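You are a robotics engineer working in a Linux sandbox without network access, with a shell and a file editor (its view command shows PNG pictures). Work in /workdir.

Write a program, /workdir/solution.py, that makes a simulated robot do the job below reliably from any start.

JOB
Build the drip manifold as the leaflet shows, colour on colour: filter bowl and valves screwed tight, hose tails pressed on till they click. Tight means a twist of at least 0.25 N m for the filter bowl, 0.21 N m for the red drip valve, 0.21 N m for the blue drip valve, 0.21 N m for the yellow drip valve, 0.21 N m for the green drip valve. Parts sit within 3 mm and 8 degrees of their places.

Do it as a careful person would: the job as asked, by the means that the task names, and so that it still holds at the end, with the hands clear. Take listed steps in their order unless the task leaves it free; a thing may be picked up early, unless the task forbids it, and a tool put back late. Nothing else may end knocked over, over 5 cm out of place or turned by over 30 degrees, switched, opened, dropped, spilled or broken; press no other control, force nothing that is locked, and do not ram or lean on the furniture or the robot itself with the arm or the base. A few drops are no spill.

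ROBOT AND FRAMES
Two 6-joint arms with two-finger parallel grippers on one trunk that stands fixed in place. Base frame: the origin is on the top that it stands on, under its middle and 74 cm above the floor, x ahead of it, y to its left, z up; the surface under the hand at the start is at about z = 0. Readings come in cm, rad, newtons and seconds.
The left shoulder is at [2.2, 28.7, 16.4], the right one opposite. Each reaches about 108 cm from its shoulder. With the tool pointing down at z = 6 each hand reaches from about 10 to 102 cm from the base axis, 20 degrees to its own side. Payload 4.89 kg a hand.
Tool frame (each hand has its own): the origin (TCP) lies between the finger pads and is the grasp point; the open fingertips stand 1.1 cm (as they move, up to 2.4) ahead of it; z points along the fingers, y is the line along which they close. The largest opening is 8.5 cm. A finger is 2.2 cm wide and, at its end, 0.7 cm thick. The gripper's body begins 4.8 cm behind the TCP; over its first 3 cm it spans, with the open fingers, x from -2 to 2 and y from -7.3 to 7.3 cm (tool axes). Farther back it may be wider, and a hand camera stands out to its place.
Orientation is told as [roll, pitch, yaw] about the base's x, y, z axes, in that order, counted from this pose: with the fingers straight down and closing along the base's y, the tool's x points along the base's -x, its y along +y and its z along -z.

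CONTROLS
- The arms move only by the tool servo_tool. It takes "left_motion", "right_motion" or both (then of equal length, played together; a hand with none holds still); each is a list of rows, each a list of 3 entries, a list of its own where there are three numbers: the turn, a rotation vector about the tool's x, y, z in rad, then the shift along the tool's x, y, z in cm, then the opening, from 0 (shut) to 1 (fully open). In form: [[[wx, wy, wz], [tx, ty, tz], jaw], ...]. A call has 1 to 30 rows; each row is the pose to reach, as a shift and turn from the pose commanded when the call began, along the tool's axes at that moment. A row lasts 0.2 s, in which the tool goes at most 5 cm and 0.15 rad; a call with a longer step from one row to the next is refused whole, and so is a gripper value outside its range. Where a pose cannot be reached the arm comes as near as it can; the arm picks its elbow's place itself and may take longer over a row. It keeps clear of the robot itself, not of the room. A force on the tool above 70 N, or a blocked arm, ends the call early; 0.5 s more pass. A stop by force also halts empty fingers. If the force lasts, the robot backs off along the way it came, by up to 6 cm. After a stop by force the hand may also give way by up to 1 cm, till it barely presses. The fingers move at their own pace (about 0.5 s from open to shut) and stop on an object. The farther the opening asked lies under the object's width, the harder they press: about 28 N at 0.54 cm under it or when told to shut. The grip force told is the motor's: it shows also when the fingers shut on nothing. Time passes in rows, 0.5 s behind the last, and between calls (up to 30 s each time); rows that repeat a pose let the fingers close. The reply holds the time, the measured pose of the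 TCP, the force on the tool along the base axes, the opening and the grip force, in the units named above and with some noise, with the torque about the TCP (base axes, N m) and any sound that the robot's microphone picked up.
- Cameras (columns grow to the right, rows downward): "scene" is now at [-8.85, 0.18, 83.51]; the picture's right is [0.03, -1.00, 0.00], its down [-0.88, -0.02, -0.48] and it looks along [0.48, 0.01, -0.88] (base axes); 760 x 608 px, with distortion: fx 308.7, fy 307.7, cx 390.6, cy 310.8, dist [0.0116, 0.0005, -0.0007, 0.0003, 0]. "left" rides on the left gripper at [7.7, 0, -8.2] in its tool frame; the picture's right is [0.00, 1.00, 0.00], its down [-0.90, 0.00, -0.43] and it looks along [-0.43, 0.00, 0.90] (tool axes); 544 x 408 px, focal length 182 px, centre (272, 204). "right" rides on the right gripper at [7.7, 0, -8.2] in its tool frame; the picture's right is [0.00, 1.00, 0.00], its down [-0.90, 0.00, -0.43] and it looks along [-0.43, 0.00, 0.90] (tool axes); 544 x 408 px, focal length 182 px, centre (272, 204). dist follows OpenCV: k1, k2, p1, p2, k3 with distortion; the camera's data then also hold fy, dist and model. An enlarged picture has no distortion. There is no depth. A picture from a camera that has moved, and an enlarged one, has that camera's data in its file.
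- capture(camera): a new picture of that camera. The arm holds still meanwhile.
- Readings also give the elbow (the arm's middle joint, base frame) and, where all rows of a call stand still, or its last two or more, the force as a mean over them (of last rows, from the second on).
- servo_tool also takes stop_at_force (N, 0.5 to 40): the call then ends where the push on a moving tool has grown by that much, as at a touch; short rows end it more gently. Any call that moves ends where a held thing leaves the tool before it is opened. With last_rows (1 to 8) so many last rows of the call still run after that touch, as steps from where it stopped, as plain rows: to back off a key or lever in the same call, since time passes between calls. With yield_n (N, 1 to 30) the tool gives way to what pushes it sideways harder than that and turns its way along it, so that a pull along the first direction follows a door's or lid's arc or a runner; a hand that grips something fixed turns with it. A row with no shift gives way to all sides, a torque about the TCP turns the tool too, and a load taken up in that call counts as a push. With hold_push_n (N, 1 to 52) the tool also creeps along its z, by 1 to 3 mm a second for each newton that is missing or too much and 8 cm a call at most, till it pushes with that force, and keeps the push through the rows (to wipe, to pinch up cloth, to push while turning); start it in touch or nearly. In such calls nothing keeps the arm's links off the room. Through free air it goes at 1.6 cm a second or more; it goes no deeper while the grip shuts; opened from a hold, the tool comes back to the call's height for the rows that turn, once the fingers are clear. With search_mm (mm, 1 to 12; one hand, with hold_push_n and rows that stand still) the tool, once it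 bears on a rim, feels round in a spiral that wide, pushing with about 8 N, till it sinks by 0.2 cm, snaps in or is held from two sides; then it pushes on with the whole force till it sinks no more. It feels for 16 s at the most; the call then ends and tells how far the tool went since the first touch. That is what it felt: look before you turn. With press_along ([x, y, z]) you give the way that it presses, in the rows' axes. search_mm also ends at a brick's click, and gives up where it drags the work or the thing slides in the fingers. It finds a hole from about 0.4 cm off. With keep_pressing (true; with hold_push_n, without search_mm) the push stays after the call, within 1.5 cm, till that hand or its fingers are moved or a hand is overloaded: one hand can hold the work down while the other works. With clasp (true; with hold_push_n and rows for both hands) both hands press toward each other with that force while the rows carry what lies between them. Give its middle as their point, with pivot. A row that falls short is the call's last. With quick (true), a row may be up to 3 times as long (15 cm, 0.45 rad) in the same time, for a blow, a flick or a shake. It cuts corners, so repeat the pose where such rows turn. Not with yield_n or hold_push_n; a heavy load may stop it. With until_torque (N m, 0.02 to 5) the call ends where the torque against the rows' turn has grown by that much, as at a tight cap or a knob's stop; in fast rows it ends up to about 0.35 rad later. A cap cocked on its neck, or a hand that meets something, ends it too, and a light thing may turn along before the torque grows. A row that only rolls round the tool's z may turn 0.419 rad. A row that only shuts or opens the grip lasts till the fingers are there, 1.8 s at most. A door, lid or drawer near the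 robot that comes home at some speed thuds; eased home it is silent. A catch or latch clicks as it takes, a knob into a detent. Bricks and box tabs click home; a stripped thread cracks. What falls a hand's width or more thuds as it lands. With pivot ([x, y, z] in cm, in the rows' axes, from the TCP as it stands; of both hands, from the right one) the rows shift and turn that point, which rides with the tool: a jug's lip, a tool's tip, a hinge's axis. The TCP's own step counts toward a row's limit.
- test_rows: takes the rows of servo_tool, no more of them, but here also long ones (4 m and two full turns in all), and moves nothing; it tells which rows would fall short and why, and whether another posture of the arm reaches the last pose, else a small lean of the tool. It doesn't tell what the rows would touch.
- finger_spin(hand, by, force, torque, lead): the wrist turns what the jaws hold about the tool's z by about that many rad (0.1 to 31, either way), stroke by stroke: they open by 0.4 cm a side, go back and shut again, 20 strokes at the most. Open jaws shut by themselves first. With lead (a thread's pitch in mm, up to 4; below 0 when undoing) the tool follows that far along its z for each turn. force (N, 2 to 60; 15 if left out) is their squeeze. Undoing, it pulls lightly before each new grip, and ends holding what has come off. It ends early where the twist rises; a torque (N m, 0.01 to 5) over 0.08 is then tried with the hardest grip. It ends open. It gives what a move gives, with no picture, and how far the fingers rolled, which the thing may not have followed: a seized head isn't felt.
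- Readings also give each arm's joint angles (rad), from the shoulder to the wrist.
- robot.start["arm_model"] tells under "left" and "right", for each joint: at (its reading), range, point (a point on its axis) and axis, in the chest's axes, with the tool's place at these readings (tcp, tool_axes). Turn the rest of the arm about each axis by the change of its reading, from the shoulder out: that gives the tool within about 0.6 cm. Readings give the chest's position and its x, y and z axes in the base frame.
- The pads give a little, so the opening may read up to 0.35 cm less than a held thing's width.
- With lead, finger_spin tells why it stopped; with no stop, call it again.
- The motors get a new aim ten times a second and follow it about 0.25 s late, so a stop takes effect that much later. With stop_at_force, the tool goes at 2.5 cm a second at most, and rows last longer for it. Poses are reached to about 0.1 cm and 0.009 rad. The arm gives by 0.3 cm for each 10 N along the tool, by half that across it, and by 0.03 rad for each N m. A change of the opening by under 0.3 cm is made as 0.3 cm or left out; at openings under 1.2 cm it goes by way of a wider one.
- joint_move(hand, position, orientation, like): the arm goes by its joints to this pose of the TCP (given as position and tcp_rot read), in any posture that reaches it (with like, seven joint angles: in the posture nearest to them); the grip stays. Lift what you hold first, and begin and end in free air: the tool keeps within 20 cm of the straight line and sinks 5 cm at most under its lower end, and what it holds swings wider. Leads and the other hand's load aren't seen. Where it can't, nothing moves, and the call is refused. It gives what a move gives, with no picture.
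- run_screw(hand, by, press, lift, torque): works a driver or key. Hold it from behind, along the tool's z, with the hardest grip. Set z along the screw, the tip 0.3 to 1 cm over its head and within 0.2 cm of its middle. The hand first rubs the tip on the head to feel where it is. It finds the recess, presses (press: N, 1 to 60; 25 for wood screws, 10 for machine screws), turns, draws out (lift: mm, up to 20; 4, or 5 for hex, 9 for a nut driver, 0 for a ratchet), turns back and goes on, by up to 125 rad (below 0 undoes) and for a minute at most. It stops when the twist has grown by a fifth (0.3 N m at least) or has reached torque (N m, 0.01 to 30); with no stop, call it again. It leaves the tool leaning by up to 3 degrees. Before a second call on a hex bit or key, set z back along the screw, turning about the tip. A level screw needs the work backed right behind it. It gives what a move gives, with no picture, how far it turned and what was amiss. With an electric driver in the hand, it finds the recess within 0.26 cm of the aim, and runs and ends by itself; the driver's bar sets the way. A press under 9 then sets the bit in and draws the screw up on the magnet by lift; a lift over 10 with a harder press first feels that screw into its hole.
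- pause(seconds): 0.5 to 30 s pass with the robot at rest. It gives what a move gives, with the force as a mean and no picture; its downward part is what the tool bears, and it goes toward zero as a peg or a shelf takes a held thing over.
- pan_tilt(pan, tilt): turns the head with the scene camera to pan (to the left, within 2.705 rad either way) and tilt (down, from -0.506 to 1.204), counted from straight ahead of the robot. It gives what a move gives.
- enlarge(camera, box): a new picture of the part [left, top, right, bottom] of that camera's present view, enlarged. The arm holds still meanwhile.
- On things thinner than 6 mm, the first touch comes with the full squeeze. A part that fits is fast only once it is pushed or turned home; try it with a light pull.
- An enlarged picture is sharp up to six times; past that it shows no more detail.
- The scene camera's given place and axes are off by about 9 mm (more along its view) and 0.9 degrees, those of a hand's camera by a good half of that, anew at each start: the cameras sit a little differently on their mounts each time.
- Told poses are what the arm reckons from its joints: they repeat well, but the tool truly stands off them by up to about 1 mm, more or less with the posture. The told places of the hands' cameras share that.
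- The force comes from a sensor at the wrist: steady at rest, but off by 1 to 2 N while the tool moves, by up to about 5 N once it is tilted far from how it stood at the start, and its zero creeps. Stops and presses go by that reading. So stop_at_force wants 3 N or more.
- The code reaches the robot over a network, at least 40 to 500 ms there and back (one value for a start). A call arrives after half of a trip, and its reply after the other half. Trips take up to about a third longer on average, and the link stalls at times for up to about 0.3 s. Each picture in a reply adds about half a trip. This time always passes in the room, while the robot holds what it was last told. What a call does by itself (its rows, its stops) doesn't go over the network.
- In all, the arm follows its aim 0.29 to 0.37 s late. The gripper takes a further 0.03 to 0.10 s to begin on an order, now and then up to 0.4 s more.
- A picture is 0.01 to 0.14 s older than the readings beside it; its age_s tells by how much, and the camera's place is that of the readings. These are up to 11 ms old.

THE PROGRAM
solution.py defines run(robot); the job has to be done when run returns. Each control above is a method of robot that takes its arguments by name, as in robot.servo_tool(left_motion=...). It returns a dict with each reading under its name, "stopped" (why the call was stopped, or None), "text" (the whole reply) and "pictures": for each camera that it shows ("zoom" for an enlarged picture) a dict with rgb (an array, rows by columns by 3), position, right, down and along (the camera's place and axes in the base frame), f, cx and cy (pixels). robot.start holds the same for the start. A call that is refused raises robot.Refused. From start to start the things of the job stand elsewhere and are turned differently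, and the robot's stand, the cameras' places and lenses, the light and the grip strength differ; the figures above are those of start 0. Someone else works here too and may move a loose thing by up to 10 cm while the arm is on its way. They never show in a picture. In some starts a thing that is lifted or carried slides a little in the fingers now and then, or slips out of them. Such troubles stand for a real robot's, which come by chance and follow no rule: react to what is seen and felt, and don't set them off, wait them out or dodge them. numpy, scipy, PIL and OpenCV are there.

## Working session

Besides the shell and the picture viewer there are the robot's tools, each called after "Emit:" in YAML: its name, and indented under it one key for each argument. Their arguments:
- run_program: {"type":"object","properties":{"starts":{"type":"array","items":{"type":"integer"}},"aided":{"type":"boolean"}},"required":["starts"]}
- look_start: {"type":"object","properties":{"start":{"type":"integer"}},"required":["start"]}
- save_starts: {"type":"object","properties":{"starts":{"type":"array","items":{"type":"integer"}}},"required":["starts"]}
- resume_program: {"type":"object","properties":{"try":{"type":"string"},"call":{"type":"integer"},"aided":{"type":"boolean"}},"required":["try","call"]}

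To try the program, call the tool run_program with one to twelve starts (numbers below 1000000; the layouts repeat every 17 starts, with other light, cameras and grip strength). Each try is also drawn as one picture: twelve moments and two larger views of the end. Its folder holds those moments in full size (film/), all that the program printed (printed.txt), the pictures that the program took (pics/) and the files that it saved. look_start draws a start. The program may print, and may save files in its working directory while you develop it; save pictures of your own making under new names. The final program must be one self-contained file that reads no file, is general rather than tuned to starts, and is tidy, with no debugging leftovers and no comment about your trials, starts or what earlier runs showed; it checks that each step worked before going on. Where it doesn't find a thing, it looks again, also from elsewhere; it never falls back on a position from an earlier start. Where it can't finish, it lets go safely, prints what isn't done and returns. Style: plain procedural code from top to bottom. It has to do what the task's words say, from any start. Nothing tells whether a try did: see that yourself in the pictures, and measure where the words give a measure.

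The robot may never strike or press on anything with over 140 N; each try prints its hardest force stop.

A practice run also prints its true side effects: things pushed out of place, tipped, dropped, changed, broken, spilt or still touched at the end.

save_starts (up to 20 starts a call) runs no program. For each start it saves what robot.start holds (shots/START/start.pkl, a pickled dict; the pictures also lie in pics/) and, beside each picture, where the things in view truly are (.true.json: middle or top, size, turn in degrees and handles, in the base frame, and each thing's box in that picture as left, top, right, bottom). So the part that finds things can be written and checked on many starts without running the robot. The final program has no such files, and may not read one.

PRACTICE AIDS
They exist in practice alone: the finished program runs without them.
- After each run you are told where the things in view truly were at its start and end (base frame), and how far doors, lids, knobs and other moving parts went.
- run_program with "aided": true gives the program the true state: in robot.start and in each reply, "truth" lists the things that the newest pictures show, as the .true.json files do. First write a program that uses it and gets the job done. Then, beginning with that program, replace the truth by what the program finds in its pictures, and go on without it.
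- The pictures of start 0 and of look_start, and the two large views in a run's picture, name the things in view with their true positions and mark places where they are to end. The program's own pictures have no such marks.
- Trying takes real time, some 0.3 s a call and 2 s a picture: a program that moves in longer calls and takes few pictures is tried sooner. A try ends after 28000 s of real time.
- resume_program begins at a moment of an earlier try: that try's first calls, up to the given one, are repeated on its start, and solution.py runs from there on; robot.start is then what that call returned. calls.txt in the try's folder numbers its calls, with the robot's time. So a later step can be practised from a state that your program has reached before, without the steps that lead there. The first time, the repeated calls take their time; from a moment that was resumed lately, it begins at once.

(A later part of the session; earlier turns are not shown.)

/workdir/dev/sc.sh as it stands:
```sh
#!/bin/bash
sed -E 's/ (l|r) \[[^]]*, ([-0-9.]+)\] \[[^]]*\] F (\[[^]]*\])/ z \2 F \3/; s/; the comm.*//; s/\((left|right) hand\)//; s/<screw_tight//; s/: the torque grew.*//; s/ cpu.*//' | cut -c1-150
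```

Emit:
run_program:
  starts: [68,69,70,71,72,74,76,77,80,81,83,84]
  aided: true

```text
start 68: the program ran to its end; ended at 1353 s after 920 calls; force stops 0; side effects: none; picture: runs/023_start68/film.png
truly, at the start (base frame, cm): manifold board middle [32.3, 2.0, 4.0], turned -90.0 degrees; filter seal middle [44.8, 23.5, 1.9], turned -90.0 degrees; filter screen middle [42.7, 37.3, 3.7], turned 103.0 degrees; valve washer middle [36.8, 31.0, 1.9], turned -90.0 degrees; valve washer middle [36.8, 23.5, 1.9], turned -90.0 degrees; valve washer middle [29.8, 31.0, 1.9], turned -90.0 degrees; valve washer middle [29.8, 23.5, 1.9], turned -90.0 degrees; filter bowl middle [33.6, 38.4, 4.3], turned -16.0 degrees; red drip valve middle [52.7, -47.5, 1.4], turned 114.0 degrees; red hose tail middle [40.7, -20.1, 3.4], turned 106.0 degrees; blue drip valve middle [45.6, 14.2, 2.9], turned 167.0 degrees; blue hose tail middle [38.8, -46.7, 1.5], turned -9.0 degrees; yellow drip valve middle [35.7, -33.9, 3.8], turned -76.0 degrees; yellow hose tail middle [35.1, -25.7, 3.4], turned 65.0 degrees; green drip valve middle [46.0, -24.0, 3.8], turned 160.0 degrees; green hose tail middle [52.8, -31.7, 1.4], turned -99.0 degrees
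truly, at the end (base frame, cm): manifold board middle [31.5, 1.6, 4.0], turned -92.0 degrees; filter seal middle [36.3, 8.1, 6.4], turned 87.0 degrees; filter screen middle [36.3, 8.0, 9.0], turned 175.0 degrees; valve washer middle [27.7, -8.1, 6.4], turned -180.0 degrees; valve washer middle [27.9, -1.6, 6.4], turned -168.0 degrees; valve washer middle [28.2, 5.0, 6.4], turned -33.0 degrees; valve washer middle [28.5, 11.6, 6.4], turned 42.0 degrees; filter bowl middle [36.3, 8.0, 10.0], turned 48.0 degrees; red drip valve middle [28.4, 11.5, 9.5], turned 12.0 degrees; red hose tail middle [28.4, 11.6, 13.1], turned 178.0 degrees; blue drip valve middle [28.2, 5.1, 9.5], turned 140.0 degrees; blue hose tail middle [28.2, 5.0, 13.1], turned 71.0 degrees; yellow drip valve middle [28.0, -1.5, 9.5], turned 168.0 degrees; yellow hose tail middle [28.0, -1.6, 13.1], turned -27.0 degrees; green drip valve middle [27.7, -8.2, 9.5], turned -45.0 degrees; green hose tail middle [27.7, -8.2, 13.1], turned -79.0 degrees
The manifold is built.
real 1568 cpu 65 pics 162 setbacks 0 mounted 15

start 69: the program ran to its end; ended at 1398 s after 934 calls; force stops 0; side effects: none; picture: runs/023_start69/film.png
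truly, at the start (base frame, cm): manifold board middle [32.3, 12.0, 4.0], turned -90.0 degrees; filter seal middle [44.8, 33.5, 1.9], turned -90.0 degrees; filter screen middle [41.7, 52.3, 3.7], turned 167.0 degrees; valve washer middle [36.8, 41.0, 1.9], turned -90.0 degrees; valve washer middle [36.8, 33.5, 1.9], turned -90.0 degrees; valve washer middle [29.8, 41.0, 1.9], turned -90.0 degrees; valve washer middle [29.8, 33.5, 1.9], turned -90.0 degrees; filter bowl middle [50.7, 57.0, 3.8], turned 8.0 degrees; red drip valve middle [52.1, -37.2, 1.5], turned -165.0 degrees; red hose tail middle [32.4, -12.4, 3.4], turned -123.0 degrees; blue drip valve middle [46.3, 3.2, 2.9], turned 171.0 degrees; blue hose tail middle [44.1, -23.8, 3.4], turned 156.0 degrees; yellow drip valve middle [41.6, -36.4, 1.4], turned 16.0 degrees; yellow hose tail middle [40.2, -6.0, 3.4], turned 177.0 degrees; green drip valve middle [57.0, -22.9, 1.4], turned 135.0 degrees; green hose tail middle [32.7, -22.1, 3.4], turned -77.0 degrees
truly, at the end (base frame, cm): manifold board middle [32.5, 11.7, 4.0], turned -90.0 degrees; filter seal middle [37.0, 18.3, 6.4], turned -83.0 degrees; valve washer middle [29.1, 21.5, 6.4], turned 0.0 degrees; filter bowl middle [37.1, 18.3, 10.0], turned 55.0 degrees; red drip valve middle [29.0, 21.7, 9.5], turned -154.0 degrees; red hose tail middle [29.1, 21.6, 13.1], turned -65.0 degrees; blue drip valve middle [29.1, 15.1, 9.5], turned 147.0 degrees; blue hose tail middle [29.1, 15.0, 13.1], turned -130.0 degrees; yellow drip valve middle [29.2, 8.5, 9.5], turned 154.0 degrees; yellow hose tail middle [29.1, 8.4, 13.1], turned 13.0 degrees; green drip valve middle [29.2, 1.7, 9.5], turned -1.0 degrees; green hose tail middle [29.2, 1.8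, 13.1], turned 178.0 degrees; brown shorts middle [31.1, -48.2, 3.2], its own corners (two of the hem, then the upper outer ends) [[26.8, -44.3, 0.1], [28.8, -55.0, 0.1], [31.6, -56.1, 2.3], [22.5, -45.0, 0.1]], the middle of its top edge [32.4, -56.2, 5.1], 21% lying open; filter parts board middle [33.3, 42.0, 1.1], turned -90.0 degrees
The manifold is built.
real 1619 cpu 71 pics 165 setbacks 0 mounted 15

start 70: the program ran to its end; ended at 1457 s after 848 calls; force stops 0; side effects: none; picture: runs/023_start70/film.png
truly, at the start (base frame, cm): manifold board middle [32.3, 2.0, 4.0], turned -90.0 degrees; filter seal middle [44.8, 23.5, 1.9], turned -90.0 degrees; filter screen middle [49.0, 34.0, 3.7], turned 70.0 degrees; valve washer middle [36.8, 31.0, 1.9], turned -90.0 degrees; valve washer middle [36.8, 23.5, 1.9], turned -90.0 degrees; valve washer middle [29.8, 31.0, 1.9], turned -90.0 degrees; valve washer middle [29.8, 23.5, 1.9], turned -90.0 degrees; filter bowl middle [40.6, 47.1, 4.0], turned 179.0 degrees; red drip valve middle [44.2, -29.9, 3.8], turned 12.0 degrees; red hose tail middle [27.9, -24.9, 3.4], turned 21.0 degrees; blue drip valve middle [47.6, 3.2, 2.9], turned -104.0 degrees; blue hose tail middle [30.5, -40.2, 3.4], turned -62.0 degrees; yellow drip valve middle [48.1, -37.4, 3.8], turned 40.0 degrees; yellow hose tail middle [42.9, -24.5, 3.4], turned 151.0 degrees; green drip valve middle [39.4, -41.3, 3.8], turned -30.0 degrees; green hose tail middle [41.8, -34.9, 3.4], turned -87.0 degrees
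truly, at the end (base frame, cm): manifold board middle [32.0, 1.7, 4.0], turned -88.0 degrees; filter seal middle [36.4, 8.4, 6.4], turned -79.0 degrees; filter screen middle [36.4, 8.4, 9.0], turned 162.0 degrees; valve washer middle [28.4, 11.4, 6.4], turned 31.0 degrees; valve washer middle [29.0, -8.4, 6.4], turned -164.0 degrees; valve washer middle [28.8, -1.8, 6.4], turned -179.0 degrees; valve washer middle [28.6, 4.9, 6.4], turned -13.0 degrees; filter bowl middle [36.4, 8.4, 10.0], turned -144.0 degrees; red drip valve middle [28.3, 11.5, 9.5], turned -162.0 degrees; red hose tail middle [28.3, 11.5, 13.1], turned 99.0 degrees; blue drip valve middle [28.5, 4.8, 9.5], turned -56.0 degrees; blue hose tail middle [28.5, 4.9, 13.1], turned 59.0 degrees; yellow drip valve middle [28.7, -1.8, 9.5], turned -29.0 degrees; yellow hose tail middle [28.7, -1.7, 13.1], turned 62.0 degrees; green drip valve middle [28.9, -8.2, 9.5], turned -173.0 degrees; green hose tail middle [28.9, -8.3, 13.1], turned -161.0 degrees
The manifold is built.
real 1584 cpu 56 pics 153 setbacks 0 mounted 15

start 71: the program did not end by itself; ended at 68 s after 52 calls; force stops 0; side effects: none; picture: runs/023_start71/film.png
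truly, at the start (base frame, cm): manifold board middle [32.3, 12.0, 4.0], turned -90.0 degrees; filter seal middle [44.8, 33.5, 1.9], turned -90.0 degrees; filter screen middle [49.5, 54.8, 3.7], turned -44.0 degrees; valve washer middle [36.8, 41.0, 1.9], turned -90.0 degrees; valve washer middle [36.8, 33.5, 1.9], turned -90.0 degrees; valve washer middle [29.8, 41.0, 1.9], turned -90.0 degrees; valve washer middle [29.8, 33.5, 1.9], turned -90.0 degrees; filter bowl middle [36.2, 51.2, 4.3], turned 105.0 degrees; red drip valve middle [56.4, -25.1, 1.5], turned -140.0 degrees; red hose tail middle [29.7, -16.6, 3.4], turned -67.0 degrees; blue drip valve middle [45.6, 11.5, 2.9], turned 95.0 degrees; blue hose tail middle [33.7, -25.4, 3.4], turned -19.0 degrees; yellow drip valve middle [42.9, -29.8, 3.8], turned -166.0 degrees; yellow hose tail middle [36.1, -10.7, 3.4], turned 8.0 degrees; green drip valve middle [55.6, -17.3, 1.4], turned 89.0 degrees; green hose tail middle [36.8, -19.3, 3.4], turned -19.0 degrees
truly, at the end (base frame, cm): manifold board middle [32.3, 12.0, 4.0], turned -90.0 degrees; filter seal middle [44.8, 33.5, 1.9], turned -90.0 degrees; filter screen middle [49.5, 54.8, 3.7], turned -44.0 degrees; valve washer middle [36.8, 41.0, 1.9], turned -90.0 degrees; valve washer middle [36.8, 33.5, 1.9], turned -90.0 degrees; valve washer middle [29.8, 41.0, 1.9], turned -90.0 degrees; valve washer middle [29.8, 33.5, 1.9], turned -90.0 degrees; filter bowl middle [36.2, 51.2, 4.3], turned 105.0 degrees; red drip valve middle [56.4, -25.1, 1.5], turned -140.0 degrees; red hose tail middle [29.7, -16.6, 3.4], turned -67.0 degrees; blue drip valve middle [45.6, 11.5, 2.9], turned 95.0 degrees; blue hose tail middle [33.7, -25.4, 3.4],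 turned -19.0 degrees; yellow drip valve middle [42.9, -29.8, 3.8], turned -166.0 degrees; yellow hose tail middle [36.1, -10.7, 3.4], turned 8.0 degrees; green drip valve middle [55.6, -17.3, 1.4], turned 89.0 degrees; green hose tail middle [36.8, -19.3, 3.4], turned -19.0 degrees

start 72: the program ran to its end; ended at 559 s after 370 calls; force stops 0; side effects: drip washer is still touched; picture: runs/023_start72/film.png
truly, at the start (base frame, cm): manifold board middle [32.3, 3.2, 4.0], turned -90.0 degrees; filter seal middle [44.8, 23.5, 1.9], turned -90.0 degrees; filter screen middle [41.6, 36.1, 3.7], turned 14.0 degrees; valve washer middle [36.8, 31.0, 1.9], turned -90.0 degrees; valve washer middle [36.8, 23.5, 1.9], turned -90.0 degrees; valve washer middle [29.8, 31.0, 1.9], turned -90.0 degrees; valve washer middle [29.8, 23.5, 1.9], turned -90.0 degrees; filter bowl middle [49.6, 46.8, 3.9], turned -15.0 degrees; red drip valve middle [38.3, -39.1, 3.8], turned 103.0 degrees; red hose tail middle [28.7, -26.5, 3.4], turned 116.0 degrees; blue drip valve middle [46.5, -2.2, 2.9], turned -163.0 degrees; blue hose tail middle [37.4, -33.0, 3.4], turned -75.0 degrees; yellow drip valve middle [56.6, -39.0, 1.4], turned 58.0 degrees; yellow hose tail middle [38.6, -20.7, 3.4], turned -172.0 degrees; green drip valve middle [44.7, -24.6, 3.8], turned -90.0 degrees; green hose tail middle [55.8, -23.8, 1.3], turned -41.0 degrees
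truly, at the end (base frame, cm): manifold board middle [32.2, 3.1, 4.0], turned -91.0 degrees; filter seal middle [36.9, 9.7, 6.4], turned -81.0 degrees; filter screen middle [36.9, 9.7, 9.0], turned 87.0 degrees; valve washer middle [28.8, -0.2, 6.4], turned -180.0 degrees; valve washer middle [28.8, -6.8, 6.4], turned 180.0 degrees; valve washer middle [28.9, 13.0, 13.7], turned 107.0 degrees; valve washer middle [29.0, 6.4, 6.4], turned -30.0 degrees; filter bowl middle [36.9, 9.7, 10.0], turned 37.0 degrees; red drip valve middle [38.3, -39.1, 3.8], turned 103.0 degrees; red hose tail middle [28.7, -26.5, 3.4], turned 116.0 degrees; blue drip valve middle [46.5, -2.2, 2.9], turned -163.0 degrees; blue hose tail middle [37.4, -33.0, 3.4], turned -75.0 degrees; yellow drip valve middle [56.6, -39.0, 1.4], turned 58.0 degrees; yellow hose tail middle [38.6, -20.7, 3.4], turned -172.0 degrees; green drip valve middle [44.7, -24.6, 3.8], turned -90.0 degrees; green hose tail middle [55.8, -23.8, 1.3], turned -41.0 degrees
Not done: orange washer, green valve, yellow valve, blue valve, red valve, green tail, yellow tail, blue tail, red tail.
real 661 cpu 38 pics 84 setbacks 10 mounted 6

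start 74: the program ran to its end; ended at 1686 s after 1089 calls; force stops 0; side effects: none; picture: runs/023_start74/film.png
truly, at the start (base frame, cm): manifold board middle [32.5, 12.7, 4.0], turned -91.0 degrees; filter seal middle [44.0, 34.0, 1.9], turned -89.0 degrees; filter screen middle [51.3, 42.6, 2.8], turned -19.0 degrees; valve washer middle [35.9, 41.3, 1.9], turned -89.0 degrees; valve washer middle [36.0, 33.8, 1.9], turned -89.0 degrees; valve washer middle [28.9, 41.2, 1.9], turned -89.0 degrees; valve washer middle [29.0, 33.7, 1.9], turned -89.0 degrees; filter bowl middle [32.3, 54.9, 4.3], turned 140.0 degrees; red drip valve middle [46.5, -11.0, 3.8], turned 16.0 degrees; red hose tail middle [41.4, -15.6, 3.4], turned 12.0 degrees; blue drip valve middle [45.9, 0.9, 2.9], turned -49.0 degrees; blue hose tail middle [34.5, -35.8, 1.5], turned -10.0 degrees; yellow drip valve middle [55.9, -19.5, 1.4], turned 62.0 degrees; yellow hose tail middle [29.0, -16.1, 3.4], turned -33.0 degrees; green drip valve middle [59.0, -11.3, 1.4], turned 42.0 degrees; green hose tail middle [41.9, -23.9, 3.4], turned 109.0 degrees
truly, at the end (base frame, cm): manifold board middle [32.1, 13.0, 4.0], turned -90.0 degrees; filter seal middle [36.7, 19.6, 6.4], turned -82.0 degrees; filter screen middle [36.6, 19.6, 9.0], turned 54.0 degrees; valve washer middle [28.7, 9.6, 6.4], turned 151.0 degrees; valve washer middle [28.7, 3.0, 6.4], turned 165.0 degrees; valve washer middle [28.6, 16.2, 6.4], turned 75.0 degrees; valve washer middle [28.7, 22.8, 6.4], turned 17.0 degrees; filter bowl middle [36.6, 19.6, 10.0], turned 178.0 degrees; red drip valve middle [28.7, 22.8, 9.5], turned 28.0 degrees; red hose tail middle [41.4, -15.6, 3.4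], turned 13.0 degrees; blue drip valve middle [28.6, 16.2, 9.5], turned -31.0 degrees; blue hose tail middle [47.0, -27.9, 2.4], turned -166.0 degrees; yellow drip valve middle [28.7, 9.6, 9.5], turned -9.0 degrees; yellow hose tail middle [28.7, 9.7, 13.1], turned -152.0 degrees; green drip valve middle [28.7, 3.0, 9.5], turned -3.0 degrees; green hose tail middle [28.7, 3.1, 13.1], turned 4.0 degrees
Not done: blue tail, red tail.
real 1781 cpu 78 pics 187 setbacks 8 mounted 13

start 76: the program ran to its end; ended at 1714 s after 945 calls; force stops 0; side effects: none; picture: runs/023_start76/film.png
truly, at the start (base frame, cm): manifold board middle [32.3, 12.0, 4.0], turned -90.0 degrees; filter seal middle [44.8, 33.5, 1.9], turned -90.0 degrees; filter screen middle [49.1, 40.4, 3.7], turned 151.0 degrees; valve washer middle [36.8, 41.0, 1.9], turned -90.0 degrees; valve washer middle [36.8, 33.5, 1.9], turned -90.0 degrees; valve washer middle [29.8, 41.0, 1.9], turned -90.0 degrees; valve washer middle [29.8, 33.5, 1.9], turned -90.0 degrees; filter bowl middle [33.5, 55.0, 4.3], turned 155.0 degrees; red drip valve middle [41.9, -22.6, 3.8], turned -173.0 degrees; red hose tail middle [28.6, -12.9, 3.4], turned -59.0 degrees; blue drip valve middle [47.9, -6.8, 3.8], turned 39.0 degrees; blue hose tail middle [55.1, -22.9, 1.5], turned 84.0 degrees; yellow drip valve middle [50.5, -37.7, 1.4], turned -36.0 degrees; yellow hose tail middle [39.1, -5.5, 3.4], turned 34.0 degrees; green drip valve middle [42.2, -17.2, 3.8], turned -122.0 degrees; green hose tail middle [35.8, -37.0, 1.4], turned 18.0 degrees
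truly, at the end (base frame, cm): manifold board middle [32.2, 12.1, 4.0], turned -90.0 degrees; filter seal middle [36.7, 18.7, 6.4], turned -90.0 degrees; filter screen middle [36.7, 18.6, 9.0], turned -134.0 degrees; valve washer middle [28.8, 8.8, 6.4], turned 165.0 degrees; valve washer middle [28.8, 2.2, 6.4], turned 164.0 degrees; valve washer middle [28.8, 15.3, 6.4], turned 60.0 degrees; valve washer middle [28.8, 21.9, 6.4], turned 15.0 degrees; filter bowl middle [36.8, 18.7, 10.0], turned -169.0 degrees; red drip valve middle [28.7, 22.0, 9.5], turned -138.0 degrees; red hose tail middle [28.8, 22.0, 13.1], turned 1.0 degrees; blue drip valve middle [28.8, 15.4, 9.5], turned 117.0 degrees; blue hose tail middle [28.8, 15.4, 13.1], turned -151.0 degrees; yellow drip valve middle [28.8, 8.9, 9.5], turned 176.0 degrees; yellow hose tail middle [28.8, 8.8, 13.1], turned -146.0 degrees; green drip valve middle [28.7, 2.2, 9.5], turned -162.0 degrees; green hose tail middle [28.8, 2.2, 13.1], turned 163.0 degrees
The manifold is built.
real 1935 cpu 69 pics 166 setbacks 0 mounted 15

start 77: the program ran to its end; ended at 1287 s after 842 calls; force stops 0; side effects: none; picture: runs/023_start77/film.png
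truly, at the start (base frame, cm): manifold board middle [32.3, 2.0, 4.0], turned -90.0 degrees; filter seal middle [44.8, 23.5, 1.9], turned -90.0 degrees; filter screen middle [31.2, 42.5, 3.7], turned -108.0 degrees; valve washer middle [36.8, 31.0, 1.9], turned -90.0 degrees; valve washer middle [36.8, 23.5, 1.9], turned -90.0 degrees; valve washer middle [29.8, 31.0, 1.9], turned -90.0 degrees; valve washer middle [29.8, 23.5, 1.9], turned -90.0 degrees; filter bowl middle [46.1, 46.7, 4.1], turned 12.0 degrees; red drip valve middle [42.6, -29.8, 3.8], turned -146.0 degrees; red hose tail middle [37.1, -26.5, 3.4], turned 77.0 degrees; blue drip valve middle [47.8, -18.7, 3.8], turned 116.0 degrees; blue hose tail middle [30.5, -27.9, 3.4], turned 126.0 degrees; yellow drip valve middle [46.9, -40.7, 3.8], turned 88.0 degrees; yellow hose tail middle [34.2, -20.8, 3.4], turned 29.0 degrees; green drip valve middle [34.3, -33.5, 3.8], turned 103.0 degrees; green hose tail middle [56.5, -26.6, 2.5], turned -100.0 degrees
truly, at the end (base frame, cm): manifold board middle [31.6, 2.8, 4.0], turned -87.0 degrees; filter seal middle [35.8, 9.6, 6.4], turned -45.0 degrees; filter screen middle [35.9, 9.6, 9.0], turned -45.0 degrees; valve washer middle [28.7, -7.2, 6.4], turned -177.0 degrees; valve washer middle [28.4, -0.6, 6.4], turned -162.0 degrees; valve washer middle [28.1, 5.9, 6.4], turned -31.0 degrees; valve washer middle [27.7, 12.5, 6.4], turned 47.0 degrees; filter bowl middle [35.9, 9.6, 10.0], turned 22.0 degrees; red drip valve middle [27.7, 12.4, 9.5], turned 9.0 degrees; red hose tail middle [27.7, 12.5, 13.1], turned 170.0 degrees; blue drip valve middle [28.1, 6.0, 9.5], turned 155.0 degrees; blue hose tail middle [28.0, 5.9, 13.1], turned -141.0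 degrees; yellow drip valve middle [28.4, -0.8, 9.5], turned 7.0 degrees; yellow hose tail middle [28.3, -0.7, 13.1], turned -44.0 degrees; green drip valve middle [28.7, -7.3, 9.5], turned 5.0 degrees; green hose tail middle [28.7, -7.3, 13.1], turned 128.0 degrees
The manifold is built.
real 1510 cpu 57 pics 156 setbacks 1 mounted 15

start 80: the program ran to its end; ended at 382 s after 268 calls; force stops 0; side effects: none; picture: runs/023_start80/film.png
truly, at the start (base frame, cm): manifold board middle [32.4, 3.0, 4.0], turned -89.0 degrees; filter seal middle [44.8, 23.5, 1.9], turned -90.0 degrees; filter screen middle [51.3, 43.0, 2.8], turned 41.0 degrees; valve washer middle [36.8, 31.0, 1.9], turned -90.0 degrees; valve washer middle [36.8, 23.5, 1.9], turned -90.0 degrees; valve washer middle [29.8, 31.0, 1.9], turned -90.0 degrees; valve washer middle [29.8, 23.5, 1.9], turned -90.0 degrees; filter bowl middle [51.7, 35.4, 3.9], turned -72.0 degrees; red drip valve middle [32.9, -29.2, 3.8], turned 145.0 degrees; red hose tail middle [30.2, -17.8, 3.4], turned 108.0 degrees; blue drip valve middle [43.7, -8.5, 1.4], turned 157.0 degrees; blue hose tail middle [32.4, -41.4, 3.4], turned -45.0 degrees; yellow drip valve middle [44.7, -47.5, 1.4], turned 24.0 degrees; yellow hose tail middle [41.1, -19.6, 3.4], turned 170.0 degrees; green drip valve middle [37.8, -39.4, 3.8], turned -17.0 degrees; green hose tail middle [39.5, -28.3, 3.4], turned -149.0 degrees
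truly, at the end (base frame, cm): manifold board middle [32.4, 3.0, 4.0], turned -89.0 degrees; filter seal middle [36.8, 9.7, 6.4], turned -44.0 degrees; filter screen middle [36.9, 9.7, 9.0], turned 71.0 degrees; valve washer middle [36.8, 31.0, 1.9], turned -90.0 degrees; valve washer middle [36.8, 23.5, 1.9], turned -90.0 degrees; valve washer middle [29.8, 31.0, 1.9], turned -90.0 degrees; valve washer middle [29.8, 23.5, 1.9], turned -90.0 degrees; filter bowl middle [51.7, 35.4, 3.9], turned -72.0 degrees; red drip valve middle [32.9, -29.2, 3.8], turned 145.0 degrees; red hose tail middle [30.2, -17.8, 3.4], turned 108.0 degrees; blue drip valve middle [43.7, -8.5, 1.4], turned 157.0 degrees; blue hose tail middle [32.4, -41.4, 3.4], turned -45.0 degrees; yellow drip valve middle [44.7, -47.5, 1.4], turned 24.0 degrees; yellow hose tail middle [41.1, -19.6, 3.4], turned 170.0 degrees; green drip valve middle [37.8, -39.4, 3.8], turned -17.0 degrees; green hose tail middle [39.5, -28.3, 3.4], turned -149.0 degrees
Not done: orange seal, black bowl, orange washer, orange washer, orange washer, orange washer, green valve, yellow valve, blue valve, red valve, green tail, yellow tail, blue tail, red tail.
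real 461 cpu 35 pics 60 setbacks 7 mounted 1

start 81: the program ran to its end; ended at 1368 s after 974 calls; force stops 0; side effects: none; picture: runs/023_start81/film.png
truly, at the start (base frame, cm): manifold board middle [32.3, 2.0, 4.0], turned -90.0 degrees; filter seal middle [43.9, 23.6, 1.9], turned -91.0 degrees; filter screen middle [32.3, 39.0, 3.7], turned 175.0 degrees; valve washer middle [36.1, 31.3, 1.9], turned -91.0 degrees; valve washer middle [35.9, 23.8, 1.9], turned -91.0 degrees; valve washer middle [29.1, 31.5, 1.9], turned -91.0 degrees; valve washer middle [28.9, 24.0, 1.9], turned -91.0 degrees; filter bowl middle [50.9, 38.6, 4.0], turned 68.0 degrees; red drip valve middle [38.8, -31.5, 3.8], turned 84.0 degrees; red hose tail middle [40.5, -16.8, 3.4], turned 100.0 degrees; blue drip valve middle [46.5, -9.3, 1.4], turned -130.0 degrees; blue hose tail middle [37.9, -46.5, 1.4], turned 4.0 degrees; yellow drip valve middle [55.9, -41.2, 1.4], turned 114.0 degrees; yellow hose tail middle [29.9, -15.2, 3.4], turned -4.0 degrees; green drip valve middle [55.3, -30.9, 1.5], turned -123.0 degrees; green hose tail middle [32.1, -31.2, 3.4], turned -169.0 degrees
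truly, at the end (base frame, cm): manifold board middle [32.3, 2.0, 4.0], turned -90.0 degrees; filter seal middle [42.8, 21.9, 1.9], turned -94.0 degrees; filter screen middle [36.9, 8.6, 9.0], turned -109.0 degrees; valve washer middle [35.5, 30.2, 1.9], turned -94.0 degrees; valve washer middle [35.0, 22.6, 1.9], turned -94.0 degrees; valve washer middle [28.6, 30.7, 1.9], turned -94.0 degrees; valve washer middle [28.0, 23.2, 1.9], turned -94.0 degrees; filter bowl middle [50.8, 37.6, 4.0], turned 73.0 degrees; red drip valve middle [38.8, -31.5, 3.8], turned 84.0 degrees; red hose tail middle [40.5, -16.8, 3.4], turned 100.0 degrees; blue drip valve middle [46.5, -9.3, 1.4], turned -130.0 degrees; blue hose tail middle [37.9, -46.5, 1.4], turned 4.0 degrees; yellow drip valve middle [55.9, -41.2, 1.4], turned 114.0 degrees; yellow hose tail middle [29.9, -15.2, 3.4], turned -4.0 degrees; green drip valve middle [55.3, -30.9, 1.5], turned -123.0 degrees; green hose tail middle [32.1, -31.2, 3.4], turned -169.0 degrees
Not done: orange seal, black bowl, orange washer, orange washer, orange washer, orange washer, green valve, yellow valve, blue valve, red valve, green tail, yellow tail, blue tail, red tail.
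real 1159 cpu 65 pics 151 setbacks 7 mounted 1

start 83: the program ran to its end; ended at 1380 s after 918 calls; force stops 0; side effects: none; picture: runs/023_start83/film.png
truly, at the start (base frame, cm): manifold board middle [32.3, 12.0, 4.0], turned -90.0 degrees; filter seal middle [44.8, 33.5, 1.9], turned -90.0 degrees; filter screen middle [54.0, 54.7, 1.4], turned -89.0 degrees; valve washer middle [36.8, 41.0, 1.9], turned -90.0 degrees; valve washer middle [36.8, 33.5, 1.9], turned -90.0 degrees; valve washer middle [29.8, 41.0, 1.9], turned -90.0 degrees; valve washer middle [29.8, 33.5, 1.9], turned -90.0 degrees; filter bowl middle [39.4, 48.0, 4.3], turned -91.0 degrees; red drip valve middle [47.0, -22.6, 3.8], turned 16.0 degrees; red hose tail middle [41.8, -11.2, 3.4], turned -19.0 degrees; blue drip valve middle [44.8, 17.6, 2.9], turned -38.0 degrees; blue hose tail middle [54.2, -32.5, 1.5], turned -120.0 degrees; yellow drip valve middle [42.2, -28.9, 3.8], turned -12.0 degrees; yellow hose tail middle [37.5, -5.7, 3.4], turned -3.0 degrees; green drip valve middle [47.3, -12.8, 3.8], turned 78.0 degrees; green hose tail middle [30.6, -31.8, 3.4], turned -136.0 degrees
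truly, at the end (base frame, cm): manifold board middle [32.5, 12.8, 4.0], turned -91.0 degrees; filter seal middle [37.1, 19.3, 6.4], turned -87.0 degrees; filter screen middle [37.2, 19.2, 9.0], turned -76.0 degrees; valve washer middle [29.0, 9.6, 6.4], turned 163.0 degrees; valve washer middle [28.9, 2.9, 6.4], turned 164.0 degrees; valve washer middle [29.3, 22.6, 6.4], turned 14.0 degrees; filter bowl middle [37.2, 19.3, 10.0], turned -43.0 degrees; red drip valve middle [29.3, 22.6, 9.5], turned 36.0 degrees; red hose tail middle [29.2, 22.7, 13.1], turned 41.0 degrees; blue drip valve middle [29.1, 16.1, 9.5], turned -65.0 degrees; blue hose tail middle [29.2, 16.1, 13.1], turned -177.0 degrees; yellow drip valve middle [29.0, 9.6, 9.5], turned -171.0 degrees; yellow hose tail middle [29.1, 9.5, 13.1], turned -166.0 degrees; green drip valve middle [28.9, 2.8, 9.5], turned -32.0 degrees; green hose tail middle [29.0, 2.9, 13.1], turned 133.0 degrees; brown shorts middle [31.1, -48.2, 3.2], its own corners (two of the hem, then the upper outer ends) [[26.8, -44.3, 0.1], [28.8, -55.0, 0.1], [31.6, -56.1, 2.3], [22.5, -45.0, 0.1]], the middle of its top edge [32.4, -56.2, 5.1], 21% lying open
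The manifold is built.
real 1550 cpu 62 pics 160 setbacks 0 mounted 15

start 84: the program ran to its end; ended at 1465 s after 856 calls; force stops 0; side effects: none; picture: runs/023_start84/film.png
truly, at the start (base frame, cm): manifold board middle [32.3, 12.0, 4.0], turned -90.0 degrees; filter seal middle [45.1, 33.6, 1.9], turned -90.0 degrees; filter screen middle [49.6, 52.1, 3.7], turned 135.0 degrees; valve washer middle [37.0, 41.1, 1.9], turned -90.0 degrees; valve washer middle [37.1, 33.6, 1.9], turned -90.0 degrees; valve washer middle [30.0, 41.0, 1.9], turned -90.0 degrees; valve washer middle [30.1, 33.5, 1.9], turned -90.0 degrees; red drip valve middle [54.8, -25.2, 1.4], turned 57.0 degrees; red hose tail middle [34.4, -12.7, 3.4], turned -136.0 degrees; blue drip valve middle [47.9, -8.7, 3.8], turned -38.0 degrees; blue hose tail middle [36.0, -24.5, 3.4], turned 138.0 degrees; yellow drip valve middle [41.3, -29.6, 3.8], turned 85.0 degrees; yellow hose tail middle [38.4, -6.4, 3.4], turned 115.0 degrees; green drip valve middle [44.7, -14.6, 3.8], turned -90.0 degrees; green hose tail middle [30.4, -28.4, 3.4], turned -168.0 degrees; jar sealer switch middle [89.5, 26.0, 15.8], turned to -0.0 degrees (shut 0.0, open 50.0)
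truly, at the end (base frame, cm): manifold board middle [31.8, 11.5, 4.0], turned -88.0 degrees; filter seal middle [36.1, 18.2, 6.4], turned -86.0 degrees; filter screen middle [36.1, 18.2, 9.0], turned -163.0 degrees; valve washer middle [28.1, 21.2, 6.4], turned 15.0 degrees; filter bowl middle [36.2, 18.2, 10.0], turned 124.0 degrees; red drip valve middle [28.1, 21.2, 9.5], turned 23.0 degrees; red hose tail middle [28.1, 21.3, 13.1], turned -76.0 degrees; blue drip valve middle [28.2, 14.6, 9.5], turned -29.0 degrees; blue hose tail middle [28.3, 14.7, 13.1], turned -146.0 degrees; yellow drip valve middle [28.5, 8.0, 9.5], turned -14.0 degrees; yellow hose tail middle [28.5, 8.1, 13.1], turned -49.0 degrees; green drip valve middle [28.7, 1.5, 9.5], turned 157.0 degrees; green hose tail middle [28.7, 1.5, 13.1], turned 104.0 degrees; brown shorts middle [31.1, -48.2, 3.2], its own corners (two of the hem, then the upper outer ends) [[26.8, -44.3, 0.1], [28.8, -55.0, 0.1], [31.6, -56.1, 2.3], [22.5, -45.0, 0.1]], the middle of its top edge [32.4, -56.2, 5.1], 21% lying open; filter parts board middle [33.5, 42.1, 1.1], turned -90.0 degrees
truly, parts that move: jar sealer switch turns from 0 (shut) to 50 (open) degrees: -0 at the start, -0 to -0 on the way, -0 at the end
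The manifold is built.
real 1626 cpu 60 pics 153 setbacks 0 mounted 15
```

```bash
cd /workdir; ls runs/023_start71; cat runs/023_start71/printed.txt | tail -20; tail -5 runs/023_start71/log.txt | cut -c1-300; tail -3 runs/023_start71/calls.txt | cut -c1-200; echo; cat dev/ev.sh; dev/ev.sh 023_start72 200 | tail -45
```

```text
calls.txt
film
film.png
log.txt
pics
printed.txt
solution.py
[48 63.5]   . calibrate_camera<get_bearings l [35.19, 11.78, 17.96] [-0.007, -0.004, -0.005] F [-0.9, 0.1, 0.1] Tz 0.01 g 8.52 0.0 j6 0.469
[49 63.5]   .pic 13 calibrate_camera<get_bearings
[50 66.8]   . move<calibrate_camera<get_bearings l [32.14, 14.82, 18.1] [0.0, -0.004, 1.604] F [-0.1, -0.2, 0.1] Tz -0.01 g 8.52 0.0 j6 2.047
[51 67.9]   . calibrate_camera<get_bearings l [32.14, 14.82, 18.1] [0.0, -0.004, 1.602] F [-0.5, -0.4, 0.2] Tz -0.01 g 8.52 0.1 j6 2.046
[52 67.9]   .pic 14 calibrate_camera<get_bearings
50 66.8 s servo_tool
51 67.9 s pause
52 68.0 s enlarge

#!/bin/bash
grep -v -E '^\[[0-9. ]*\]   \.|TAKE_STOCK|resume at' /workdir/runs/$1/log.txt | sed -E 's/ cpu [0-9.]+$//; s/ +/ /g' | cut -c1-${2:-200}
[253 401.6] CHECK_GRIP orange washer mid [28.9 -6.88 13.35] tilt 3.5 like 0.96 ERR [-0. 0.02 0.05] ttilt 3 inhand [0.01 0.03 1.63] [ 0.02 -0.06 -1. ] best 0.96
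[262 416.3] CHECK_BOARD [32.29 3. 0. ] yaw -0.66 TRUE [32.2, 3.1, 4.0] -91.0 support 0.94
[263 416.3] SEEN_ON_PLACE orange washer mid [28.79 -6.86 6.48] tilt 0.1 like 0.90 ERR [-0.01 -0.06 0.08] ttilt 0
[263 416.3] PRINT Mounting the orange washer.
[269 425.6] LOCATE orange washer mid [36.88 30.92 1.84] tilt 0.0 like 0.89 ERR [ 0.08 -0.08 -0.06] ttilt 0
[270 425.6] PLAN_GRASP slant 0 w 3.3 cost 0.0 at [36.88 30.92 3.59] lean [0. 0. 0.] twist -0.05
[282 443.8] PICK inhand [-0.03 0. 1.92] [ 0. -0. -1.]
[286 449.1] CHECK_BOARD [32.27 3.01 0. ] yaw -0.63 TRUE [32.2, 3.1, 4.0] -91.0 support 0.93
[287 449.1] CHECK_GRIP orange washer mid [29.02 -0.27 13.22] tilt 6.2 like 0.88 ERR [ 0.02 -0.07 0.02] ttilt 6 inhand [-0.02 -0.01 1.66] [ 0.02 0.11 -0.99] best 0.88
[295 461.5] CHECK_BOARD [32.3 3.03 -0. ] yaw -0.55 TRUE [32.2, 3.1, 4.0] -91.0 support 0.92
[296 461.5] SEEN_ON_PLACE orange washer mid [28.88 -0.24 6.47] tilt 0.1 like 0.93 ERR [ 0.08 -0.04 0.07] ttilt 0
[296 461.5] PRINT Mounting the orange washer.
[302 471.0] LOCATE orange washer mid [29.88 23.43 1.84] tilt 0.0 like 0.91 ERR [ 0.08 -0.07 -0.06] ttilt 0
[303 471.0] PLAN_GRASP slant 0 w 3.3 cost 0.0 at [29.88 23.43 3.59] lean [0. 0. 0.] twist 0.23
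[315 488.7] PICK inhand [0.01 0. 1.96] [ 0. -0.01 -1. ]
[319 493.3] CHECK_BOARD [32.29 2.99 -0. ] yaw -0.55 TRUE [32.2, 3.1, 4.0] -91.0 support 0.93
[320 493.3] CHECK_GRIP orange washer mid [28.94 6.26 13.13] tilt 5.5 like 0.90 ERR [ 0.04 -0.14 -0.07] ttilt 6 inhand [ 0.1 -0.07 1.85] [ 0.02 0.09 -1. ] best 0.90
[328 506.0] CHECK_BOARD [32.3 3.03 -0. ] yaw -0.58 TRUE [32.2, 3.1, 4.0] -91.0 support 0.92
[329 506.0] SEEN_ON_PLACE orange washer mid [28.95 6.36 6.34] tilt 0.0 like 0.82 ERR [-0.05 -0.04 -0.06] ttilt 0
[329 506.0] PRINT Mounting the orange washer.
[335 514.9] LOCATE orange washer mid [29.87 30.93 1.84] tilt 0.0 like 0.88 ERR [ 0.07 -0.07 -0.06] ttilt 0
[336 514.9] PLAN_GRASP slant 0 w 3.3 cost 0.6 at [29.87 30.93 3.59] lean [0. 0. 0.] twist -0.07
[345 529.4] PICK inhand [-0.01 -0. 1.9 ] [ 0. 0. -1.]
[349 535.2] CHECK_BOARD [32.32 3.02 0. ] yaw -0.66 TRUE [32.2, 3.1, 4.0] -91.0 support 0.92
[350 535.2] CHECK_GRIP orange washer mid [29.02 12.96 13.28] tilt 1.0 like 0.05 ERR [ 0.12 -0.04 -0.42] ttilt 90 inhand [0.02 0.01 1.72] [ 0. -0.01 -1. ] best 0.09
[350 535.2] PRINT Setback: it has shifted in the fingers
[352 537.9] CHECK_GRIP orange washer mid [29.02 12.93 13.33] tilt 1.2 like 0.06 ERR [ 0.12 -0.07 -0.37] ttilt 90 inhand [0.05 0.02 1.67] [ 0. -0.02 -1. ] best 0.13
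[352 537.9] PRINT Setback: there is no room to set it down
[354 540.0] CHECK_GRIP orange washer mid [29.01 12.91 13.41] tilt 1.9 like 0.06 ERR [ 0.11 -0.09 -0.29] ttilt 90 inhand [0.07 0.03 1.59] [-0.02 0.02 -1. ] best 0.10
[354 540.0] PRINT Setback: there is no room to set it down
[356 542.4] CHECK_GRIP orange washer mid [29. 12.89 13.36] tilt 3.9 like 0.06 ERR [ 0.1 -0.11 -0.34] ttilt 90 inhand [0.08 0.04 1.64] [-0.05 0.04 -1. ] best 0.10
[356 542.4] PRINT Setback: there is no room to set it down
[358 544.6] CHECK_GRIP orange washer mid [29.01 12.87 13.4 ] tilt 4.3 like 0.05 ERR [ 0.11 -0.13 -0.3 ] ttilt 90 inhand [0.11 0.04 1.6 ] [-0.06 0.04 -1. ] best 0.11
[358 544.6] PRINT Setback: there is no room to set it down
[360 546.8] CHECK_GRIP orange washer mid [29.02 12.86 13.43] tilt 4.2 like 0.06 ERR [ 0.12 -0.14 -0.27] ttilt 90 inhand [0.12 0.04 1.57] [-0.06 0.04 -1. ] best 0.09
[360 546.8] PRINT Setback: there is no room to set it down
[362 548.9] CHECK_GRIP orange washer mid [29.02 12.86 13.44] tilt 4.2 like 0.05 ERR [ 0.12 -0.14 -0.26] ttilt 90 inhand [0.13 0.04 1.56] [-0.06 0.03 -1. ] best 0.09
[362 548.9] PRINT Setback: there is no room to set it down
[364 551.0] CHECK_GRIP orange washer mid [29.02 12.84 13.42] tilt 5.3 like 0.05 ERR [ 0.12 -0.16 -0.28] ttilt 90 inhand [0.14 0.05 1.58] [-0.07 0.06 -1. ] best 0.10
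[364 551.0] PRINT Setback: there is no room to set it down
[367 554.9] CHECK_GRIP orange washer mid [29.04 12.84 13.45] tilt 4.6 like 0.05 ERR [ 0.14 -0.16 -0.25] ttilt 90 inhand [0.14 0.03 1.56] [-0.07 0.04 -1. ] best 0.10
[367 554.9] PRINT Setback: there is no room to set it down
[370 558.8] CHECK_GRIP orange washer mid [29.03 12.85 13.43] tilt 5.2 like 0.05 ERR [ 0.13 -0.15 -0.27] ttilt 90 inhand [0.14 0.04 1.57] [-0.07 0.05 -1. ] best 0.13
[370 558.8] PRINT Setback: there is no room to set it down
[370 558.8] PRINT Not done: orange washer, green valve, yellow valve, blue valve, red valve, green tail, yellow tail, blue tail, red tail.
```

```bash
cd /workdir && grep -n "^\[33[6-9]\|^\[34[0-9]\|^\[350" runs/023_start72/log.txt | dev/sc.sh | cut -c1-220; echo ---- 80; dev/ev.sh 023_start80 180 | tail -24; echo ---- 74; dev/ev.sh 023_start74 200 | tail -42
```

```text
411:[336 514.9]   .test reachable<cheapest_reachable<plan_grasp every row is in reach
412:[336 514.9] PLAN_GRASP slant 0 w 3.3 cost 0.6 at [29.87 30.93  3.59] lean [0. 0. 0.] twist -0.07
413:[337 517.9]   . travel<reach_round<pick z 12.58 F [0.5, -0.1, 0.3] Tz 0.0 g 4.49 0.0 j6 -0.103
414:[338 519.0]   . reach_round<pick<fetch z 12.58 F [0.8, 0.2, 0.6] Tz 0.0 g 4.49 0.1 j6 -0.105
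415:[339 519.0]   .pic 72 look_at<reach_round<pick
416:[340 520.3]   . move<reach_round<pick z 10.6 F [0.8, -1.0, 0.8] Tz 0.0 g 4.49 0.1 j6 -0.105
417:[341 523.5]   . move<reach_round<pick z 4.63 F [0.5, -0.2, 0.7] Tz 0.02 g 4.49 0.1 j6 -0.103
418:[342 524.7]   . settle<reach_round<pick z 4.64 F [0.1, -0.3, 0.9] Tz 0.01 g 4.49 0.0 j6 -0.103
419:[343 526.6]   . move<reach_round<pick z 3.56 F [0.4, -0.1, 0.8] Tz 0.02 g 4.49 0.1 j6 -0.094
420:[344 527.9]   . set_gap<pick<fetch z 3.57 F [0.4, 0.1, 1.1] Tz 0.03 g 3.28 32.6 j6 -0.094
421:[345 529.4]   . move<pick<fetch z 6.59 F [0.4, -0.1, 0.6] Tz -0.01 g 3.28 32.6 j6 -0.094
422:[345 529.4] PICK inhand [-0.01 -0.    1.9 ] [ 0.  0. -1.]
423:[346 529.4]   .test reachable<cheapest_reachable<plan_on_board every row is in reach
424:[347 534.1]   . travel<put_on z 14.81 F [0.7, -0.1, 0.1] Tz 0.01 g 0.4 29.9 j6 2.606
425:[348 535.2]   . check_board<put_on z 14.82 F [0.6, 0.1, 0.4] Tz 0.01 g 0.4 29.7 j6 2.606
426:[349 535.2]   .pic 73 check_board<put_on
427:[349 535.2] CHECK_BOARD [32.32  3.02  0.  ] yaw -0.66 TRUE [32.2, 3.1, 4.0] -91.0 support 0.92
428:[350 535.2]   .pic 74 look_at<check_grip<put_on
429:[350 535.2] CHECK_GRIP orange washer mid [29.02 12.96 13.28] tilt 1.0 like 0.05 ERR [ 0.12 -0.04 -0.42] ttilt 90 inhand [0.02 0.01 1.72] [ 0.   -0
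430:[350 535.2] PRINT Setback: it has shifted in the fingers
---- 80
[156 236.0] CHECK_BOARD [32.37 3. 0. ] yaw 0.62 TRUE [32.4, 3.0, 4.0] -89.0 support 0.86
[157 236.0] SEEN_ON_PLACE orange seal mid [36.91 9.87 7.36] tilt 24.2 like 0.76 ERR [0.11 0.17 0.96] ttilt 0
[164 249.2] CHECK_BOARD [32.32 2.99 0. ] yaw 0.73 TRUE [32.3, 3.0, 4.0] -89.0 support 0.90
[165 249.2] SEEN_ON_PLACE orange seal mid [36.71 9.72 7.37] tilt 20.2 like 0.72 ERR [-0.19 0.02 0.37] ttilt 13
[172 262.1] CHECK_BOARD [32.39 3.03 0. ] yaw 0.46 TRUE [32.4, 3.1, 4.0] -89.0 support 0.87
[173 262.1] SEEN_ON_PLACE orange seal mid [36.97 9.74 7.37] tilt 20.3 like 0.90 ERR [-0.03 0.04 0.17] ttilt 16
[180 275.0] CHECK_BOARD [32.32 3. 0. ] yaw 0.60 TRUE [32.3, 3.1, 4.0] -89.0 support 0.91
[181 275.0] SEEN_ON_PLACE orange seal mid [36.8 9.62 7.37] tilt 21.3 like 0.87 ERR [-0. -0.08 0.17] ttilt 16
[181 275.0] PRINT Setback: it does not sit on its place
[190 286.4] LOCATE orange seal mid [36.85 9.62 7.15] tilt 17.2 like 0.73 ERR [ 0.05 -0.08 -0.05] ttilt 16
[190 286.4] PRINT Setback: there is no room to grip it
[202 300.1] LOCATE orange seal mid [36.89 9.64 6.95] tilt 0.0 like 0.77 ERR [ 0.09 -0.06 -0.25] ttilt 16
[203 300.1] PLAN_GRASP slant 0 w 5.6 cost 0.1 at [36.89 9.64 8.13] lean [0. 0. 0.] twist 1.31
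[224 327.8] LOCATE orange seal mid [36.86 9.62 6.38] tilt 0.0 like 0.73 ERR [ 0.06 -0.08 -0.02] ttilt 0
[224 327.8] PRINT Setback: there is no room to grip it
[233 338.4] LOCATE orange seal mid [36.84 9.6 6.43] tilt 0.0 like 0.72 ERR [ 0.04 -0.1 0.03] ttilt 0
[233 338.4] PRINT Setback: there is no room to grip it
[242 349.1] LOCATE orange seal mid [36.82 9.62 6.4 ] tilt 0.0 like 0.71 ERR [ 0.02 -0.08 0. ] ttilt 0
[242 349.1] PRINT Setback: there is no room to grip it
[254 362.9] LOCATE orange seal mid [36.84 9.62 6.42] tilt 0.0 like 0.81 ERR [ 0.04 -0.08 0.02] ttilt 0
[254 362.9] PRINT Setback: there is no room to grip it
[263 373.2] LOCATE orange seal mid [36.85 9.63 6.4 ] tilt 0.0 like 0.71 ERR [ 0.05 -0.07 -0. ] ttilt 0
[263 373.2] PRINT Setback: there is no room to grip it
[268 381.4] PRINT Not done: orange seal, black bowl, orange washer, orange washer, orange washer, orange washer, green valve, yellow valve, blue valve, red valve, green tail, yello
---- 74
[851 1334.0] PLAN_GRASP slant 0 w 2.88 cost 0.0 at [ 28.92 -16.07 4.17] lean [ 0. -0. 0.] twist 0.05
[860 1348.4] PICK inhand [0. 0. 3.27] [-0. -0. -1.]
[864 1354.5] CHECK_BOARD [32.02 13. 0. ] yaw 0.44 TRUE [32.1, 13.0, 4.0] -90.0 support 0.90
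[865 1354.5] CHECK_GRIP yellow tail mid [28.53 9.69 19.79] tilt 1.0 like 0.82 ERR [-0.07 0.09 -0.01] ttilt 1 inhand [-0.08 -0.04 3.25] [ 0.01 0. -1. ] best 0.82
[873 1367.4] CHECK_BOARD [32.01 13. 0. ] yaw 0.45 TRUE [32.1, 13.0, 4.0] -90.0 support 0.81
[874 1367.4] SEEN_ON_PLACE yellow tail mid [28.64 9.69 13.2 ] tilt 0.1 like 0.87 ERR [-0.06 -0.01 -0.1 ] ttilt 0
[884 1380.6] CHECK_BOARD [31.98 12.99 0. ] yaw 0.47 TRUE [32.1, 13.0, 4.0] -90.0 support 0.82
[885 1380.6] SEEN_ON_PLACE yellow tail mid [28.63 9.68 13.13] tilt 0.2 like 0.87 ERR [-0.07 -0.02 0.03] ttilt 0
[885 1380.6] PRINT Mounting the blue tail.
[891 1390.2] LOCATE blue tail mid [ 34.41 -35.77 1.5 ] tilt 87.2 like 0.84 ERR [-0.09 0.03 -0. ] ttilt 87
[892 1390.2] PLAN_GRASP slant -1.57 w 2.88 cost 5.8 at [ 34.39 -34.76 2.79] lean [-0.05 -0. 0. ] twist -1.39
[904 1409.5] PICK inhand [1.51 0.01 1.41] [-1. -0. -0.]
[905 1409.5] CHECK_GRIP blue tail mid [ 34.41 -35.8 4.49] tilt 87.9 like 0.80 ERR [ 0.01 -0. -0.01] ttilt 87 inhand [ 1.52 -0.03 1.39] [-1. -0. 0.01] best 0.80
[906 1409.5] PLAN_SET_DOWN at [ 49.33 -38.27 2.85] lean [-0.01 -0.01 0. ] part tilt 1.57
[917 1428.1] LOCATE blue tail mid [ 49.83 -39.08 1.43] tilt 90.4 like 0.84 ERR [-0.07 0.02 -0.07] ttilt 90
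[918 1428.1] PLAN_GRASP slant 1.1 w 2.88 cost 3.8 at [ 49.6 -38.84 2.63] lean [0.34 0.33 0. ] twist 2.68
[928 1446.9] PICK inhand [-1.37 0.01 2.05] [ 0.89 -0.01 -0.46]
[929 1446.9] CHECK_GRIP blue tail mid [ 49.74 -39.05 4.41] tilt 89.5 like 0.68 ERR [-0.06 -0.05 -0.09] ttilt 90 inhand [-1.4 0.04 2.09] [ 0.88 -0. -0.47] best 0.69
[930 1446.9] PLAN_SET_DOWN at [ 54.11 -39.49 2.6 ] lean [0.34 0.84 0. ] part tilt 0.17
[942 1470.1] LOCATE blue tail mid [ 53.51 -39.25 2.47] tilt 0.0 like 0.90 ERR [-0.09 0.05 -0.03] ttilt 0
[943 1470.1] PLAN_GRASP slant 0 w 2.88 cost 0.0 at [ 53.51 -39.25 3.27] lean [ 0. -0. 0.] twist -0.05
[955 1487.8] PICK inhand [-0.01 -0.01 3.24] [-0. 0. -1.]
[957 1490.7] PRINT Setback: it slipped out of the fingers
[978 1515.8] LOCATE blue tail mid [ 46.9 -27.93 2.29] tilt 90.2 like 0.87 ERR [-0.1 -0.03 -0.11] ttilt 90
[979 1515.8] PLAN_GRASP slant 1.1 w 2.88 cost 3.8 at [ 46.82 -27.61 3.49] lean [0.46 0.12 0. ] twist 2.03
[989 1532.5] PRINT Setback: something is in the way of the fingers
[998 1545.9] LOCATE blue tail mid [ 46.91 -27.94 2.27] tilt 90.5 like 0.87 ERR [-0.09 -0.04 -0.13] ttilt 90
[999 1545.9] PLAN_GRASP slant -0.6 w 2.88 cost 5.1 at [ 47.03 -28.42 3.25] lean [0.95 0.24 0. ] twist -0.92
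[1005 1558.4] PRINT Setback: something is in the way of the fingers
[1014 1572.4] LOCATE blue tail mid [ 46.91 -27.94 2.3 ] tilt 90.1 like 0.88 ERR [-0.09 -0.04 -0.1 ] ttilt 90
[1015 1572.4] PLAN_GRASP slant -1.57 w 2.88 cost 5.7 at [ 46.68 -27.02 3.65] lean [0. 0. 0.] twist -1.37
[1023 1586.1] PRINT Setback: something is in the way of the fingers
[1032 1598.7] LOCATE blue tail mid [ 46.9 -27.94 2.31] tilt 90.2 like 0.87 ERR [-0.1 -0.04 -0.09] ttilt 90
[1033 1598.7] PLAN_GRASP slant 1.1 w 2.88 cost 5.8 at [ 46.81 -27.62 3.51] lean [0.46 0.12 0. ] twist 2.03
[1043 1615.4] PRINT Setback: something is in the way of the fingers
[1052 1628.9] LOCATE blue tail mid [ 46.9 -27.93 2.29] tilt 90.2 like 0.86 ERR [-0.1 -0.03 -0.11] ttilt 90
[1053 1628.9] PLAN_GRASP slant -0.6 w 2.88 cost 7.0 at [ 47.02 -28.41 3.28] lean [0.94 0.24 0. ] twist -0.92
[1064 1646.9] PRINT Setback: something is in the way of the fingers
[1073 1660.5] LOCATE blue tail mid [ 46.91 -27.91 2.28] tilt 90.4 like 0.88 ERR [-0.09 -0.01 -0.12] ttilt 90
[1074 1660.5] PLAN_GRASP slant -1.57 w 2.88 cost 7.8 at [ 46.67 -27. 3.63] lean [0.01 0. 0. ] twist -1.37
[1084 1676.5] PRINT Setback: something is in the way of the fingers
[1089 1685.6] PRINT Not done: blue tail, red tail.
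```

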